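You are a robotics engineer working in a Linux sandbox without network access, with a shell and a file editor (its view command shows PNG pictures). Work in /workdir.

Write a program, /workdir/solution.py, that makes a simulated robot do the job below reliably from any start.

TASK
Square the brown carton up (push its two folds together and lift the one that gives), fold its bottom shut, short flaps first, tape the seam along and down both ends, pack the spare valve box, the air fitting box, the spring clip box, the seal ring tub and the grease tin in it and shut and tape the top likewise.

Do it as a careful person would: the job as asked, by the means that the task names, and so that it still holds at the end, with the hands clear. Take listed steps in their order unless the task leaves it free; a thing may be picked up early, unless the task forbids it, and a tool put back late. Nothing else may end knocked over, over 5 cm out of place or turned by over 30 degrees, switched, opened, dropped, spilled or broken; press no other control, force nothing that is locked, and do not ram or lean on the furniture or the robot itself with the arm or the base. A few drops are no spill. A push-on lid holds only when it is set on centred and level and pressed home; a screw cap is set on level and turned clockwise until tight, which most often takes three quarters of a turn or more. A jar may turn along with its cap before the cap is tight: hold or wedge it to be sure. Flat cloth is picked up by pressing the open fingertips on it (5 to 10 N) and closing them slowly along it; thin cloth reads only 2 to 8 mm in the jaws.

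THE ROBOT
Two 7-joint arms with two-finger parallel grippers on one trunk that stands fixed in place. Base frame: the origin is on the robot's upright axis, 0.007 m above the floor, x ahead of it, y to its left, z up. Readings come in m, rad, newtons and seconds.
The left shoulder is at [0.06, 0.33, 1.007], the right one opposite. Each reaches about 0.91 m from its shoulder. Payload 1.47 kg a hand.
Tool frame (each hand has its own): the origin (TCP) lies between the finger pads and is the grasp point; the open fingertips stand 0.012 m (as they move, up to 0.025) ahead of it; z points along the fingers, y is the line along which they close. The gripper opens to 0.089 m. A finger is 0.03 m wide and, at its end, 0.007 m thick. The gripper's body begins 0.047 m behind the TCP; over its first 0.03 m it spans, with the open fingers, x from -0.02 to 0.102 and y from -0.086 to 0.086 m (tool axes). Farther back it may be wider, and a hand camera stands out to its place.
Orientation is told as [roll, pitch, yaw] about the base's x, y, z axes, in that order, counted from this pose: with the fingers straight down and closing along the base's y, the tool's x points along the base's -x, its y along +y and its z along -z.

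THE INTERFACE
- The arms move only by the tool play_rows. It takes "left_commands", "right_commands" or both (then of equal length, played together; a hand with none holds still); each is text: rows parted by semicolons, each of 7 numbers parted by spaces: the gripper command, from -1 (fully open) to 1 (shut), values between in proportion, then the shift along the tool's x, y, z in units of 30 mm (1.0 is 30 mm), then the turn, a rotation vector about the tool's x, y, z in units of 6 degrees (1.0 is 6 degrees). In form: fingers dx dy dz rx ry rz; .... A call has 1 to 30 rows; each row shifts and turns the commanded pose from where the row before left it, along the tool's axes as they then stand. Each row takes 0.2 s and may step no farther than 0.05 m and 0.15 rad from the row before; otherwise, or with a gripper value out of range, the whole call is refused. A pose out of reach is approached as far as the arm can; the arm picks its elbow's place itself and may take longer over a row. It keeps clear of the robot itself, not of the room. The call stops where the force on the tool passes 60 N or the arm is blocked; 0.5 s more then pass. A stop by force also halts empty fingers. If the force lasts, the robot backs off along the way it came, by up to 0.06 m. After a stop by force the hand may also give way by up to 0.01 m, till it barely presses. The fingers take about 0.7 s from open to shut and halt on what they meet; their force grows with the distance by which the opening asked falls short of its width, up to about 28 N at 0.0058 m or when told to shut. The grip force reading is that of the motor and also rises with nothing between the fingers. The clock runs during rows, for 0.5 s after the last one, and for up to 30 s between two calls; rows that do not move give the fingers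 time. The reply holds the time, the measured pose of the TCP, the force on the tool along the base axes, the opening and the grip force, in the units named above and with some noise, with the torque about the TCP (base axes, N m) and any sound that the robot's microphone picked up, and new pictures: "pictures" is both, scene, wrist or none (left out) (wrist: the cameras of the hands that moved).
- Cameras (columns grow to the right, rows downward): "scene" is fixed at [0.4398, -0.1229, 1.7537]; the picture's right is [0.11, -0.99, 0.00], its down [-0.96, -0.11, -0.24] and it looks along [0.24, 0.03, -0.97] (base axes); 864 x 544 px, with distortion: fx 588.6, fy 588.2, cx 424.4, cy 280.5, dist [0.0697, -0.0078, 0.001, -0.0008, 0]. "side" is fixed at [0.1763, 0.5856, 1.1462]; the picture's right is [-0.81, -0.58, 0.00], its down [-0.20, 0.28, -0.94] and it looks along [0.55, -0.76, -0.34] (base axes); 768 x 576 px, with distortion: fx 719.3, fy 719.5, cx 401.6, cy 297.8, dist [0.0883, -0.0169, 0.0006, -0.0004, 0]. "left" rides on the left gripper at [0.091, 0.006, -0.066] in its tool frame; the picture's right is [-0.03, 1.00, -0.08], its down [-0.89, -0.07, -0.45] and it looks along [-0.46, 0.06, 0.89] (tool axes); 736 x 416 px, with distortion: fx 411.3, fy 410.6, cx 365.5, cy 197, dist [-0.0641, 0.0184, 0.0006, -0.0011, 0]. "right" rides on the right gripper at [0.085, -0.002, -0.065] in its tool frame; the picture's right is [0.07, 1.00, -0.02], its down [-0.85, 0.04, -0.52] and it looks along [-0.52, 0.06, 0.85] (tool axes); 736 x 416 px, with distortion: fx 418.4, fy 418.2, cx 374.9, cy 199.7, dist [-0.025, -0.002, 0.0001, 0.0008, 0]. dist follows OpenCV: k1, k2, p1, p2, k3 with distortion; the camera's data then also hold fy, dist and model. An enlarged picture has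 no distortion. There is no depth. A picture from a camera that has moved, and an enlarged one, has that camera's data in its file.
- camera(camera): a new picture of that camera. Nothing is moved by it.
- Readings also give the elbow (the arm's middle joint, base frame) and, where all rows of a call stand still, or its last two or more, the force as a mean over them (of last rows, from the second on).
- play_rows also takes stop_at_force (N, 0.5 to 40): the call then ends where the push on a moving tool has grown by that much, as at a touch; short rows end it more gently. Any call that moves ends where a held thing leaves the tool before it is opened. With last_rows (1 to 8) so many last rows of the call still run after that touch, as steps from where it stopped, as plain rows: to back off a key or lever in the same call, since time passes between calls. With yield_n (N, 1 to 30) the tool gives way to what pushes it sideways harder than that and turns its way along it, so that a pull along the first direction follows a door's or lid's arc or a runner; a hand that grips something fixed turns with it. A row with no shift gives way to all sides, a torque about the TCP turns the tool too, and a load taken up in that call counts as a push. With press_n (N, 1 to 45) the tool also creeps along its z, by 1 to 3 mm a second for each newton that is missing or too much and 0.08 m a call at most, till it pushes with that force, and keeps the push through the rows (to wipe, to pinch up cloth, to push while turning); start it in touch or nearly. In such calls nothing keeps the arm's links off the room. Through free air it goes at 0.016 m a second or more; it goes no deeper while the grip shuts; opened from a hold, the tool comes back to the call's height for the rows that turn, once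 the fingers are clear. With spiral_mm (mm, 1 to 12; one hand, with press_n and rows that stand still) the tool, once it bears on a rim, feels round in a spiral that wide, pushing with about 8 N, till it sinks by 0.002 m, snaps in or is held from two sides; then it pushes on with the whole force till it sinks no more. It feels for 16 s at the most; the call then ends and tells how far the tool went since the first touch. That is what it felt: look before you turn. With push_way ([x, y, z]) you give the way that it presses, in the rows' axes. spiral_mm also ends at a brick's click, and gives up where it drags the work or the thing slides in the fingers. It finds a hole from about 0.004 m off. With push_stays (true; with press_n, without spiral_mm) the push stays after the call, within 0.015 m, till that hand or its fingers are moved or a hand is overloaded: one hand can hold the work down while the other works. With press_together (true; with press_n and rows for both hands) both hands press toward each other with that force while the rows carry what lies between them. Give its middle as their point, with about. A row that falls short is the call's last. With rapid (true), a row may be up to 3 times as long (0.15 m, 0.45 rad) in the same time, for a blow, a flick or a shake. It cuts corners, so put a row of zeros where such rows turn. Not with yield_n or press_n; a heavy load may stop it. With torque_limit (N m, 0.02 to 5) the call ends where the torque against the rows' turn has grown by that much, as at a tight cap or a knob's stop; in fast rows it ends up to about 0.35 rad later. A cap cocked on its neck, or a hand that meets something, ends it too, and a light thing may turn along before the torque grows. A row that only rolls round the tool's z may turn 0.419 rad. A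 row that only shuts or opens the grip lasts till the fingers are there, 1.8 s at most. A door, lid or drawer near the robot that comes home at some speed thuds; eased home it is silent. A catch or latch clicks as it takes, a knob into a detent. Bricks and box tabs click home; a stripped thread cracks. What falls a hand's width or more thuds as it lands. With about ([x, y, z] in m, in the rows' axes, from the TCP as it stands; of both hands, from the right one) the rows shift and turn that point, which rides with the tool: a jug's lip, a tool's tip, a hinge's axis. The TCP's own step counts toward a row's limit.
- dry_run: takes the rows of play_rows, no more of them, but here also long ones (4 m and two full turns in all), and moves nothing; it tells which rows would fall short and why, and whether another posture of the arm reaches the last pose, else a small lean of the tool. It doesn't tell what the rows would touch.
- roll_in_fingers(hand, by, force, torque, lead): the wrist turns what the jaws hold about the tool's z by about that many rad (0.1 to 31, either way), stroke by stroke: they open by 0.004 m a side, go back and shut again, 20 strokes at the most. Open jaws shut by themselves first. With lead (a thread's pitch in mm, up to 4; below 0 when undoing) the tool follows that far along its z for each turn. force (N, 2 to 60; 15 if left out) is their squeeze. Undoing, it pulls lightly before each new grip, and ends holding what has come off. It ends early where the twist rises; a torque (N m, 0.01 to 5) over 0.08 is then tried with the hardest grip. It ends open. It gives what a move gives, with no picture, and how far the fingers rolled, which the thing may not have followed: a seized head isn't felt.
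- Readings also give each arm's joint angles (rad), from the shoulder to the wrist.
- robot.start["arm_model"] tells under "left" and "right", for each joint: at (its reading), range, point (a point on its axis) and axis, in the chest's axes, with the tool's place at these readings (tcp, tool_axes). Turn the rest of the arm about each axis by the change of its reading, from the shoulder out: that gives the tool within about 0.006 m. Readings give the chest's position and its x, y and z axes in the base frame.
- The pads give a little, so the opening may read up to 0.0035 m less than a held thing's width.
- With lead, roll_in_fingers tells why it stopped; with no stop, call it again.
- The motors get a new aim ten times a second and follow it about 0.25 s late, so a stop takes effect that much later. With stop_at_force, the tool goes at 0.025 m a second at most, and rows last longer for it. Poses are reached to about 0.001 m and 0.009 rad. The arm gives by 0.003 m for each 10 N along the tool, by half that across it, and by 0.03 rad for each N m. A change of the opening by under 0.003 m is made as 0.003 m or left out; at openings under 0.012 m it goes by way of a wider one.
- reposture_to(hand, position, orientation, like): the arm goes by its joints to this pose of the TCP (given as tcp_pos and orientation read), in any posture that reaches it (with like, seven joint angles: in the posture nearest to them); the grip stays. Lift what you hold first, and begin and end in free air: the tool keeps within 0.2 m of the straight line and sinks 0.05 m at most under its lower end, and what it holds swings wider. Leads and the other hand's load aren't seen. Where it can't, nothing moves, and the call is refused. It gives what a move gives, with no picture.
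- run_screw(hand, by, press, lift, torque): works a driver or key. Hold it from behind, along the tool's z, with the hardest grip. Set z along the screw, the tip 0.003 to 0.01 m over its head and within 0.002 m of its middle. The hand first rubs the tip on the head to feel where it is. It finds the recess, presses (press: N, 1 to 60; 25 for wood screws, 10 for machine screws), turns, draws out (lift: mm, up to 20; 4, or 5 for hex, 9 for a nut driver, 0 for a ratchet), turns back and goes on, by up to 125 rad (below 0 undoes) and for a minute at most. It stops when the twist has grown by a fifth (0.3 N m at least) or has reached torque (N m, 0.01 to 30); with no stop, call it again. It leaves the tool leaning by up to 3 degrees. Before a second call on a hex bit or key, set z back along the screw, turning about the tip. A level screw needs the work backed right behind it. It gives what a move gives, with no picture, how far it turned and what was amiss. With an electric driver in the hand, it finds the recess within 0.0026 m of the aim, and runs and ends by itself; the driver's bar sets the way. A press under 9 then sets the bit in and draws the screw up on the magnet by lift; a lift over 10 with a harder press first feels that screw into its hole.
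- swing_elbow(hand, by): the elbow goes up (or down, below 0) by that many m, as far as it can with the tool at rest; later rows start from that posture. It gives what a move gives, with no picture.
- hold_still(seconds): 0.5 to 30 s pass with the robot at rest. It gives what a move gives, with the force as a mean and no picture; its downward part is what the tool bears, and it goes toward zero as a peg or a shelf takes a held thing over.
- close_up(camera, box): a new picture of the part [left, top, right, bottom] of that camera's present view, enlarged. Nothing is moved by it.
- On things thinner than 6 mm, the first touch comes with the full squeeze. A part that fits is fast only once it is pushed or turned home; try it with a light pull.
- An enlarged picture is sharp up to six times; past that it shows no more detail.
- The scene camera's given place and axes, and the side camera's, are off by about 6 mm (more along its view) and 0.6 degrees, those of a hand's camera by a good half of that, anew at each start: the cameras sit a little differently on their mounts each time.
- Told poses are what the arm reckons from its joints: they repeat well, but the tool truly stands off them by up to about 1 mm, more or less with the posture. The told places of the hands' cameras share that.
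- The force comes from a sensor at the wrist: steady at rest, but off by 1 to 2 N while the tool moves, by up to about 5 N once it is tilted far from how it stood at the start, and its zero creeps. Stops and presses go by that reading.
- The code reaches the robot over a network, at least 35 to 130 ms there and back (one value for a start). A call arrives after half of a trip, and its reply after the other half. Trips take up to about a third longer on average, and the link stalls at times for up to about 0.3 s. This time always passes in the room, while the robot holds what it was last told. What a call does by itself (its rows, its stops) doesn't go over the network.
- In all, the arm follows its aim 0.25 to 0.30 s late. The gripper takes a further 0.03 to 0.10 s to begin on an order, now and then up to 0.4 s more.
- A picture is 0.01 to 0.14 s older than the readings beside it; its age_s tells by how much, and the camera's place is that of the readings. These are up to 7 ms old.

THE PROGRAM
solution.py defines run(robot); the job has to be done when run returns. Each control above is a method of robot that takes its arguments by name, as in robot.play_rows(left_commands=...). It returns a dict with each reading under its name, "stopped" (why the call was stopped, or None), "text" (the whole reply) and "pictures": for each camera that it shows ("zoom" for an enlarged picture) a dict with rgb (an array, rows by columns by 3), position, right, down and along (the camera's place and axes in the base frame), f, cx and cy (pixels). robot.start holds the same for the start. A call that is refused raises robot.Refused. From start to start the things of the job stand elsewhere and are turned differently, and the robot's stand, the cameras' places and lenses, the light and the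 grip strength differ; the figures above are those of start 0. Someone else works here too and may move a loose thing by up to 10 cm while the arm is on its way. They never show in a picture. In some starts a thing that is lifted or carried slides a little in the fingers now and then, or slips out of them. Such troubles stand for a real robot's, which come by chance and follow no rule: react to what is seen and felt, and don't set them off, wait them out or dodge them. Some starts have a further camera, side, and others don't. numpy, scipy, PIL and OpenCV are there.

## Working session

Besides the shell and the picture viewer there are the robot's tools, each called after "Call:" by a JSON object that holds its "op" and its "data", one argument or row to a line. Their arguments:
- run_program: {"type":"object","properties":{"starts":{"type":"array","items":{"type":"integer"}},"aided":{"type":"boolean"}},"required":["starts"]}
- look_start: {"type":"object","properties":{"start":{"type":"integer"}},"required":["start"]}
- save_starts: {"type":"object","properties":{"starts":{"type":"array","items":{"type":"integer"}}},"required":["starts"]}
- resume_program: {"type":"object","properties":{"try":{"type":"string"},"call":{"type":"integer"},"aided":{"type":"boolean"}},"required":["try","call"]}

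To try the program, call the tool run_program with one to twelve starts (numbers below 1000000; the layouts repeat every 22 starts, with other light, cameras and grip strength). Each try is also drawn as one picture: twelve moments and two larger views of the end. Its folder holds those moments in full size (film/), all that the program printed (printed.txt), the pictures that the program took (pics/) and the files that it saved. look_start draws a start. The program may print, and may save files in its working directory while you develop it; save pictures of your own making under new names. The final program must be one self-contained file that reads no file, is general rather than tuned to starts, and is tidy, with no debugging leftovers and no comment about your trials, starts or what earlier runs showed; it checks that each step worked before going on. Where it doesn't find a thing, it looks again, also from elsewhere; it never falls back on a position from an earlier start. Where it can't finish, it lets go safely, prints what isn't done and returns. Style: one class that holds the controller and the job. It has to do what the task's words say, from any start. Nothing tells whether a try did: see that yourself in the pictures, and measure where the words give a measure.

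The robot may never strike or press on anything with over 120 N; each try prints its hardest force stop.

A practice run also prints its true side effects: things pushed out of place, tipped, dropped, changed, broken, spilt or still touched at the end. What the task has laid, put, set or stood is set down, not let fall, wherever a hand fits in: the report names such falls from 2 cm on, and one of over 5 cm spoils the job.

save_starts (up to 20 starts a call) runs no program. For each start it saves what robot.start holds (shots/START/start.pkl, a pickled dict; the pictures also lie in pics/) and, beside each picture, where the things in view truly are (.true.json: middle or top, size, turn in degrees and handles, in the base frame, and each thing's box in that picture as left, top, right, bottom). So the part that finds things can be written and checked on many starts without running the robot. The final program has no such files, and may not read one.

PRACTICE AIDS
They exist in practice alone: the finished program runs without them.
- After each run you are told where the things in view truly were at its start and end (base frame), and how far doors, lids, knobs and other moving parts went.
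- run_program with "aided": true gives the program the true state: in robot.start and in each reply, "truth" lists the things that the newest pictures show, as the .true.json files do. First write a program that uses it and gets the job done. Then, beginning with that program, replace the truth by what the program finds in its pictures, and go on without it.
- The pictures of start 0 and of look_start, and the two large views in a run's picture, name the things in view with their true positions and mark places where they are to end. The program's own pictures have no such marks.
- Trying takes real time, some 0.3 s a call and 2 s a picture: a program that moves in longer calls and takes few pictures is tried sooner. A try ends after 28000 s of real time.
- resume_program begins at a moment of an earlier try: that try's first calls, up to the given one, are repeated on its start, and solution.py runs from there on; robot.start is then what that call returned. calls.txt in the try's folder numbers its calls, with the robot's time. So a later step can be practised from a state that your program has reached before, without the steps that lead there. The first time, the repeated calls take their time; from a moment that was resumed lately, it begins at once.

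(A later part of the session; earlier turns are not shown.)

```bash
cd /workdir && sed -n 1,420p solution.py
```

```text
"""Squares up a carton, shuts and tapes its bottom, packs five items, and shuts and tapes its top.

Lengths are in metres and angles in degrees. A pose is a pair: position and rotation matrix. A heading is a
level direction, counted from the base's x axis.
"""
import itertools

import cv2
import numpy as np
from scipy.optimize import least_squares
from scipy.spatial import KDTree
from scipy.spatial.transform import Rotation

X, Y, Z = np.eye(3)
DOWN = np.diag([-1.0, 1.0, -1.0])
RING = np.array([(np.cos(angle), np.sin(angle), 0) for angle in np.arange(48) * np.pi / 24])
HANDS = ("left", "right")

# The robot.
OPEN = 0.0888
STIFFNESS = 1150.0  # N/m at the tool
TIP = np.array([0, 0, 0.024])  # the end of the shut fingers, in the tool frame
LENS = np.array([0.088, 0, -0.066])
STRETCH = 0.014  # how much farther a stretched arm gets than what counts as its reach
PITCHES = (10, 25, 40)  # at which the left hand can take an item from the table
POSTURE_PIN = [0.19, 0.87, 1.08, 1.91, -1.95, 1.31, 0.54]
POSTURE_TAPE = [-0.73, 0.6, 0.9, 1.3, 0.46, 1.1, 1.87]
POSTURE_ROLL = [-1.3, 0.6, 0.5, 2.5, 2.3, 1.3, 2.6]
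POSTURE_TIP = {"left": [0.45, 0.46, -0.33, 2.03, 2.11, 1.19, -2.25],
               "right": [0.16, 0.8, -0.72, 1.69, 1.83, 1.86, -2.08]}

# The carton: half its inside length and width, its board and flaps, and the height of its walls' middle
# over the table in each of the three ways in which it rests.
HALF_LENGTH, HALF_WIDTH, BOARD, FLAP = 0.12, 0.085, 0.0036, 0.086
HALF_HEIGHT = 0.0505  # from the walls' middle to the hinge of a long flap
SHORT_DROP = 0.004  # how much lower the short flaps are hinged
ON_SIDE, ON_FLAPS, ON_BOTTOM = 0.0886, 0.1365, 0.0525
ACROSS, ASKEW = 90, 150  # headings of its length: for work from both ends, and for folding, packing and taping

# The tape gun's frame: the origin is the roller's middle, x points from the handle toward the roller, and z is
# up while the gun lies on its side.
GUN_HALF_WIDTH = 0.029
GUN_GRIP, GUN_PITCH = np.array([-0.190, 0.033, 0.002]), 38
GUN_MIDDLE, GUN_END = np.array([-0.1415, 0.0505, 0]), np.array([-0.272, 0.033, 0])
GUN_HUB, HUB_RADIUS, ROLL_RADIUS = np.array([-0.105, 0.0595, 0.029]), 0.0352, 0.053
GUN_HANDLE, HANDLE_SIZE = np.array([-0.229, 0.033, 0]), (0.132, 0.02, 0.028)
GUN_PARTS = (-0.105, 0.06, 0.11, 0.11), (-0.15, 0.033, 0.3, 0.022), (-0.08, 0.012, 0.19, 0.05)  # x, y, length, width
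ROLLER = 0.0115
GUN_GIVE = 0.0014  # m/N by which the wrist gives to a push on the roller square to the handle

# Colours: a range of hues and the least saturation, in a picture that is balanced to show the table white.
BROWN, RED = ((15, 45), 0.22), ((-45, 15), 0.18)
YELLOW, GREEN, BLUE = ((37, 85), 0.15), ((100, 195), 0.11), ((200, 250), 0.25)
# Where the tape gun's red ends and its tape's brown begins depends on the light.
GUN_REDS = ((-45, 3), 0.28), ((-45, 11), 0.18), ((-45, 16), 0.18), ((-45, 21), 0.18)

# Items are sought up to this x, and from this y on; to the right of that lies the tape gun.
FAR_END, GUN_SIDE = 1.0, -0.4

# The items in the order of packing. size: usual length, width and height. slot: where it is set down, along and
# across the carton. turn, pitch: how the hand stands there. lead: how far ahead of its middle it is gripped.
# sweep: how far along and at what pitch the fingers then push it over to the wall, where they do not fit when open.
TUB = "seal ring tub"
ITEMS = {
    "spare valve box": dict(size=(0.095, 0.046, 0.038), round=False, colour=BLUE,
                            slot=(0.059, -0.002), turn=0, pitch=4, lead=0.018, sweep=(0.059, -2)),
    "spring clip box": dict(size=(0.080, 0.044, 0.030), round=False, colour=GREEN,
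                            slot=(-0.047, -0.002), turn=0, pitch=18, lead=-0.018, sweep=(-0.049, 22)),
    TUB: dict(size=(0.050, 0.050, 0.040), round=True, colour=None,
              slot=(0.011, 0.007), turn=47, pitch=19, lead=0, sweep=None),
    "air fitting box": dict(size=(0.075, 0.050, 0.034), round=False, colour=YELLOW,
                            slot=(-0.064, 0.032), turn=34, pitch=30, lead=-0.012, sweep=None),
    "grease tin": dict(size=(0.052, 0.052, 0.032), round=True, colour=RED,
                       slot=(0.074, 0.015), turn=-33, pitch=-14, lead=0, sweep=None),
}


def unit(vector):
    return np.asarray(vector, float) / np.linalg.norm(vector)


def sin(angle):
    return np.sin(np.radians(angle))


def cos(angle):
    return np.cos(np.radians(angle))


def wrap(angle):
    return (angle + 180) % 360 - 180


def level(heading):
    return np.array([cos(heading), sin(heading), 0])


def heading_of(vector):
    return np.degrees(np.arctan2(vector[1], vector[0]))


def turn(axis, angle):
    return Rotation.from_rotvec(unit(axis) * np.radians(angle)).as_matrix()


def tool(heading, pitch=0, roll=0):
    """Fingers down and the camera toward heading; pitch swings the fingers that way, roll to the left of it."""
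    return turn(Z, heading) @ turn(X, roll) @ turn(Y, -pitch) @ np.diag([1.0, -1.0, -1.0])


def placed(point, rotation, spot=TIP):
    """The pose that brings a spot of the tool to a point."""
    return point - rotation @ spot, rotation


def shifted(pose, by):
    return pose[0] + by, pose[1]


def resting(hand):
    """The pose in which an arm is up and out of the way, and its camera overlooks its side of the table."""
    return np.array([0.52, 0.24 if hand == "left" else -0.47, 1.27]), tool(0, 37)


def grip_on_gun(x=0, y=0, z=0, sag=0):
    """The hand's pose in the gun's frame, after the gun has slid, and has sagged about the fingertips."""
    return placed(GUN_GRIP + [x, y, z] + tool(0, GUN_PITCH) @ TIP, tool(0, GUN_PITCH + sag))


def viewing(point, heading, slant, distance):
    """The pose in which a hand's camera looks at a point from a distance; slant counts from straight down."""
    return placed(point + distance * (cos(slant) * Z - sin(slant) * level(heading)), tool(heading, slant + 31), LENS)


def touching(point, normal, rotation):
    """The pose in which the shut fingers just touch a surface at a point."""
    way = -rotation.T @ normal
    corner = np.append(np.clip(4 * way[:2], -1, 1) * [0.010, 0.002], TIP[2] - 0.005)
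    return placed(point, rotation, corner + 0.005 * way)


def distance_to(thing, points):
    """How far points are from an upright box or cylinder."""
    local = (np.atleast_2d(points) - thing["foot"]) @ turn(Z, thing["heading"])
    half = np.array(thing["size"][:2]) / 2
    if thing["round"]:
        aside = np.linalg.norm(local[:, :2], axis=1) - half[0]
    else:
        beyond = np.abs(local[:, :2]) - half
        aside = np.linalg.norm(np.maximum(beyond, 0), axis=1) + np.minimum(beyond.max(axis=1), 0)
    return np.maximum(aside, local[:, 2] - thing["size"][2])


def block(foot, heading, size, is_round=False):
    """An upright box or cylinder: the middle of its foot, its heading, and its length, width and height."""
    return dict(foot=np.array(foot), heading=heading, size=np.array(size), round=is_round)


def outline_of(thing):
    """Points round the foot of an upright box or cylinder."""
    points = RING if thing["round"] else RING / np.abs(RING).max(axis=1, keepdims=True)
    return thing["foot"] + (points * thing["size"] / 2) @ turn(Z, thing["heading"]).T


def hand_points(pose, opening):
    """The outermost points of a hand: fingers, knuckles, body, camera and wrist."""
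    spots = []
    for side in (1, -1):
        for x in (-0.0155, 0, 0.0155):
            spots += [(x, side * (opening / 2 + 0.0065), 0.022), (x, side * (opening / 2 + 0.0125), 0.008),
                      (x, side * opening / 2, 0.022)]
        spots += [(0, side * (0.054 + 0.38 * opening), -0.055), (-0.056, side * 0.017, -0.082),
                  (0.11, side * 0.021, -0.07), (0, side * 0.05, -0.16), (side * 0.05, 0, -0.16)]
    return pose[0] + np.array(spots) @ pose[1].T


def project(picture, points):
    """The pixels at which a picture shows points."""
    axes = np.array([picture["right"], picture["down"], picture["along"]])
    local = (points - np.asarray(picture["position"])) @ axes.T
    x, y = local[..., 0] / local[..., 2], local[..., 1] / local[..., 2]
    k1, k2, p1, p2, k3 = picture.get("dist", np.zeros(5))
    r2 = x * x + y * y
    gain = 1 + r2 * (k1 + r2 * (k2 + r2 * k3))
    u = x * gain + 2 * p1 * x * y + p2 * (r2 + 2 * x * x)
    v = y * gain + p1 * (r2 + 2 * y * y) + 2 * p2 * x * y
    return np.stack([picture["f"] * u + picture["cx"], picture.get("fy", picture["f"]) * v + picture["cy"]], -1)


def rays(picture, pixels):
    """The directions in which a picture's pixels look."""
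    lens = np.array([[picture["f"], 0, picture["cx"]], [0, picture.get("fy", picture["f"]), picture["cy"]], [0, 0, 1]])
    pixels = np.asarray(pixels, float).reshape(-1, 1, 2)
    flat = cv2.undistortPoints(pixels, lens, np.asarray(picture.get("dist", np.zeros(5)), float)).reshape(-1, 2)
    return flat @ np.array([picture["right"], picture["down"]]) + picture["along"]


def on_level(picture, pixels, height):
    """The points at a height that a picture shows at pixels."""
    ways = rays(picture, pixels)
    return picture["position"] + ways * (height - picture["position"][2]) / ways[:, 2:]


def remounted(picture, error):
    """A picture with its camera shifted and turned (in rad) along its own axes."""
    axes = np.array([picture["right"], picture["down"], picture["along"]])
    right, down, along = Rotation.from_rotvec(error[3:]).as_matrix() @ axes
    return dict(picture, position=picture["position"] + error[:3] @ axes, right=right, down=down, along=along)


def mount_error(pictures):
    """The shift and turn of a camera with which its rays to the features that its pictures share come to meet."""
    sift, pairs = cv2.SIFT_create(contrastThreshold=0.015), {}
    features = [sift.detectAndCompute(cv2.cvtColor(picture["rgb"], cv2.COLOR_RGB2GRAY), None) for picture in pictures]
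    for a, b in itertools.combinations(range(len(pictures)), 2):
        pixels = [(features[a][0][best.queryIdx].pt, features[b][0][best.trainIdx].pt)
                  for best, second in cv2.BFMatcher().knnMatch(features[a][1], features[b][1], 2)
                  if best.distance < 0.75 * second.distance]
        if pixels:
            pairs[a, b] = np.array(pixels) - 0.25  # SIFT tells its places a quarter of a pixel too far on
    spread = np.repeat([0.0035, 0.006], 3)

    def misses(error, slack):
        views, terms = [remounted(picture, error) for picture in pictures], [0.3 * error / spread]
        for (a, b), pixels in pairs.items():
            base = unit(views[a]["position"] - views[b]["position"])
            ways = np.array([rays(views[a], pixels[:, 0]), rays(views[b], pixels[:, 1])])
            normals = np.cross(ways, base)
            gaps = views[a]["f"] * np.sum(normals[0] * ways[1], axis=1) / np.linalg.norm(normals, axis=(0, 2))
            terms.append(gaps / np.hypot(slack, gaps))
        return np.concatenate(terms)

    error = np.zeros(6)
    for slack in (6, 2, 0.7):
        error = least_squares(misses, error, args=(slack,), x_scale=spread).x
    return error


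def table_colour(picture, height):
    """The table's colour in a picture: that of the palest spots on it that are not overexposed."""
    grid = itertools.product(np.arange(0.55, 0.85, 0.01), np.arange(-0.65, 0.3, 0.01), [height])
    pixels = project(picture, np.array(list(grid)))
    columns, rows = pixels[in_view(picture, pixels)].astype(int).T
    colours = picture["rgb"][rows, columns]
    pale = 0.85 * np.percentile(colours.min(axis=1), 85)
    colours = sorted(colours[colours.max(axis=1) < 250], key=min)
    return np.median(colours[-max(40, sum(min(colour) >= pale for colour in colours)):], axis=0)


def balanced(picture, white):
    """A picture with a copy added in which a colour counts as white; what is overexposed takes on no tint."""
    colours = picture["rgb"] / white
    colours = np.where(picture["rgb"] > 250, colours.max(axis=2, keepdims=True), colours)
    return dict(picture, balanced=cv2.GaussianBlur(colours.astype(np.float32), (0, 0), 0.8))


def sample(picture, pixels):
    """The colours at a grid of pixels, with the table's colour as white."""
    return cv2.remap(picture["balanced"], pixels.astype(np.float32), None, cv2.INTER_LINEAR,
                     borderMode=cv2.BORDER_REPLICATE)


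def in_view(picture, pixels, margin=3):
    return np.all((pixels > margin) & (pixels < np.array(picture["rgb"].shape[1::-1]) - 1 - margin), axis=-1)


def coloured(colours, hues, saturation):
    """Which of a grid of colours lie in a range of hues and are saturated enough."""
    hue, strength, value = cv2.split(cv2.cvtColor(colours, cv2.COLOR_RGB2HSV))
    return ((hue - hues[0]) % 360 < hues[1] - hues[0]) & (strength > saturation) & (strength * value > 0.05)


def patches(picture, hues, saturation):
    """The outlines of the patches of a colour, the largest first."""
    mask = cv2.morphologyEx(coloured(picture["balanced"], hues, saturation).astype(np.uint8), cv2.MORPH_CLOSE, None)
    cv2.drawContours(mask, cv2.findContours(mask, cv2.RETR_EXTERNAL, cv2.CHAIN_APPROX_NONE)[0], -1, 1, cv2.FILLED)
    mask = cv2.morphologyEx(mask, cv2.MORPH_OPEN, cv2.getStructuringElement(cv2.MORPH_ELLIPSE, (9, 9)))
    outlines = cv2.findContours(mask, cv2.RETR_EXTERNAL, cv2.CHAIN_APPROX_NONE)[0]
    return [sharpened(picture, outline[:, 0].astype(float), np.ptp)
            for outline in sorted(outlines, key=cv2.contourArea, reverse=True) if in_view(picture, outline).sum() > 45]


def sharpened(picture, outline, measure):
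    """An outline, moved to where a measure of colour drops most steeply, and without the picture's border."""
    normals = (np.roll(outline, 3, axis=0) - np.roll(outline, -3, axis=0))[:, ::-1] * [1, -1]
    normals /= np.linalg.norm(normals, axis=1, keepdims=True) + 1e-9
    lines = outline[:, None] + np.arange(-3, 2.1, 0.2)[:, None] * normals[:, None]
    inner, outer = (measure(sample(picture, lines + by * normals[:, None]), axis=2) for by in (-1, 1))
    return lines[np.arange(len(outline)), np.argmax(inner - outer, axis=1)][in_view(picture, outline)]


def corners_of(thing):
    """Points that span an upright box or cylinder."""
    foot = outline_of(thing) if thing["round"] else outline_of(thing)[6::12]
    return np.vstack([foot, foot + thing["size"][2] * Z])


def rims_of(thing):
    """Points that span the cylinder that lies across a box and fills it."""
    rims = np.vstack([RING[:, [0, 2, 1]] + side * Y + Z for side in (1, -1)])
    return thing["foot"] + (rims * thing["size"] / 2) @ turn(Z, thing["heading"]).T


def spread_of(picture, outline, height):
    """The middle, the length and width, and the heading of the rectangle round an outline at a height."""
    middle, sides, heading = cv2.minAreaRect(on_level(picture, outline, height)[:, :2].astype(np.float32))
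    return middle, sorted(sides, reverse=True), heading + 90 * (sides[0] < sides[1])


def best_of(fits):
    return max(fits, key=lambda fit: fit["share"], default=None)


def silhouette(picture, corners):
    """The polygon as which a picture, once rid of its distortion, shows a convex body."""
    pixels = project({**picture, "dist": np.zeros(5)}, corners)
    return pixels[cv2.convexHull(pixels.astype(np.float32), returnPoints=False)[:, 0]]


def fit_shape(sights, shape, guesses, spread):
    """Fits a convex body to outlines, each given with its picture.

    shape turns numbers into the body's corners; they are sought about each of the guesses, give or take spread.
    Returns the best numbers, and the share of the body's silhouette that the first outline bears out.
    """
    sights = [(picture, project({**picture, "dist": np.zeros(5)}, picture["position"] + rays(picture, outline)))
              for picture, outline in sights if len(outline)]

    def misses(numbers, guess, slack):
        terms = [0.5 * (numbers - guess) / spread]
        for picture, outline in sights:
            polygon = silhouette(picture, shape(*numbers))
            normals = (np.roll(polygon, -1, axis=0) - polygon)[:, ::-1] * [1, -1]
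            normals /= np.linalg.norm(normals, axis=1, keepdims=True)
            gaps = np.max(outline @ normals.T - np.sum(polygon * normals, axis=1), axis=1)
            terms.append(gaps / np.hypot(slack, gaps))
        return np.concatenate(terms)

    def fit(guess):
        numbers = np.array(guess, float)
        for slack in (25, 6, 1.5):
            numbers = least_squares(misses, numbers, args=(guess, slack), x_scale=spread, max_nfev=25).x
        return numbers

    def share(numbers, picture, outline):
        polygon = silhouette(picture, shape(*numbers))
        rim = np.vstack([np.linspace(a, b, int(np.linalg.norm(b - a)) + 1)
                         for a, b in zip(polygon, np.roll(polygon, 1, axis=0))])
        gaps = KDTree(outline).query(rim)[0]
        return np.mean(np.exp(-(gaps / (2.5 + len(rim) / 500)) ** 2))

    if not sights:
        return guesses[0], 0
    best = max(map(fit, guesses), key=lambda numbers: sum(share(numbers, *sight) for sight in sights))
    return best, share(best, *sights[0])


class CartonPacker:
    """The controller and the job. A step that cannot be done raises RuntimeError."""

    def __init__(self, robot):
        self.robot = robot
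        self.now = robot.start
        self.arms = {hand: self.read_arm(hand) for hand in HANDS}
        self.aim = {hand: self.pose(hand) for hand in HANDS}
        self.opening = {hand: self.now[hand + "_opening"] for hand in HANDS}
        self.holding = {hand: False for hand in HANDS}
        self.sounds = []
        self.whites = {}  # the table's colour in each camera
        self.mounts = {hand: np.zeros(6) for hand in HANDS}  # the shift and turn by which each camera is off
        self.table = 0.76  # its height: a guess for the first look, then felt
        self.edges = []  # its front and left edge, each as an inward normal and a distance
        self.spot = np.array([0.63, -0.15, self.table])  # where on it the carton is worked on
        self.brink = None  # where by its front edge a fallen tape gun is brought
        self.foot, self.heading, self.middle = None, ACROSS, ON_SIDE  # how the carton rests
        self.folded = []  # the rests in which its upper flaps have been folded
        self.seam_held = False  # whether the left hand keeps the flaps down
        self.items = {}  # those that are on the table
        self.packed = []
        self.gun = None  # the tape gun's pose on the table
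        self.gun_home = None
        self.gun_in_hand = grip_on_gun()
        self.gun_as_gripped = None  # the slip that the camera tells while there is none
        self.handle_width = None  # the opening with which it was gripped
        self.gun_weight = None  # the force that the wrist reads while the gun touches nothing

    # ------------------------------------------------------------------------------------------------ kinematics

    def read_arm(self, hand):
        start = self.robot.start
        model = start["arm_model"][hand]
        axes, origin = np.array(start["chest axes"]), np.array(start["chest position"])
        return dict(at=np.array(model["at"]), range=np.array(model["range"]).T,
                    points=np.array(model["point"]) @ axes + origin,
                    axes=np.array([unit(axis) for axis in np.array(model["axis"]) @ axes]),
                    tcp=np.array(model["tcp"]) @ axes + origin,
                    rotation=Rotation.from_matrix((np.array(model["tool_axes"]) @ axes).T).as_matrix())

    def forward(self, hand, joints):
        """The tool's pose at these joint angles, and the Jacobian."""
        arm = self.arms[hand]
        turns = Rotation.from_rotvec(arm["axes"] * (joints - arm["at"])[:, None]).as_matrix()
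        rotation, shift = np.eye(3), np.zeros(3)
        points, axes = np.empty((7, 3)), np.empty((7, 3))
        for i in range(7):
            points[i], axes[i] = rotation @ arm["points"][i] + shift, rotation @ arm["axes"][i]
            rotation = rotation @ turns[i]
            shift = points[i] - rotation @ arm["points"][i]
        tcp = rotation @ arm["tcp"] + shift
        return (tcp, rotation @ arm["rotation"]), np.vstack([np.cross(axes, tcp - points).T, 0.3 * axes.T])

    def inverse(self, hand, pose, like=None):
        """Joint angles for a pose, near a posture; by default the one with the elbow up."""
        if like is None:
            side = 1 if hand == "left" else -1
            bearing = self.bearing(hand, pose[0])
            roll = wrap(heading_of(pose[1][:, 0]) - bearing)
            like = [-side * np.radians(bearing), 0.4, 0, 1.5, 0, 1.0, side * np.radians(roll)]
        joints = np.array(like, float)
        low, high = self.arms[hand]["range"]
```

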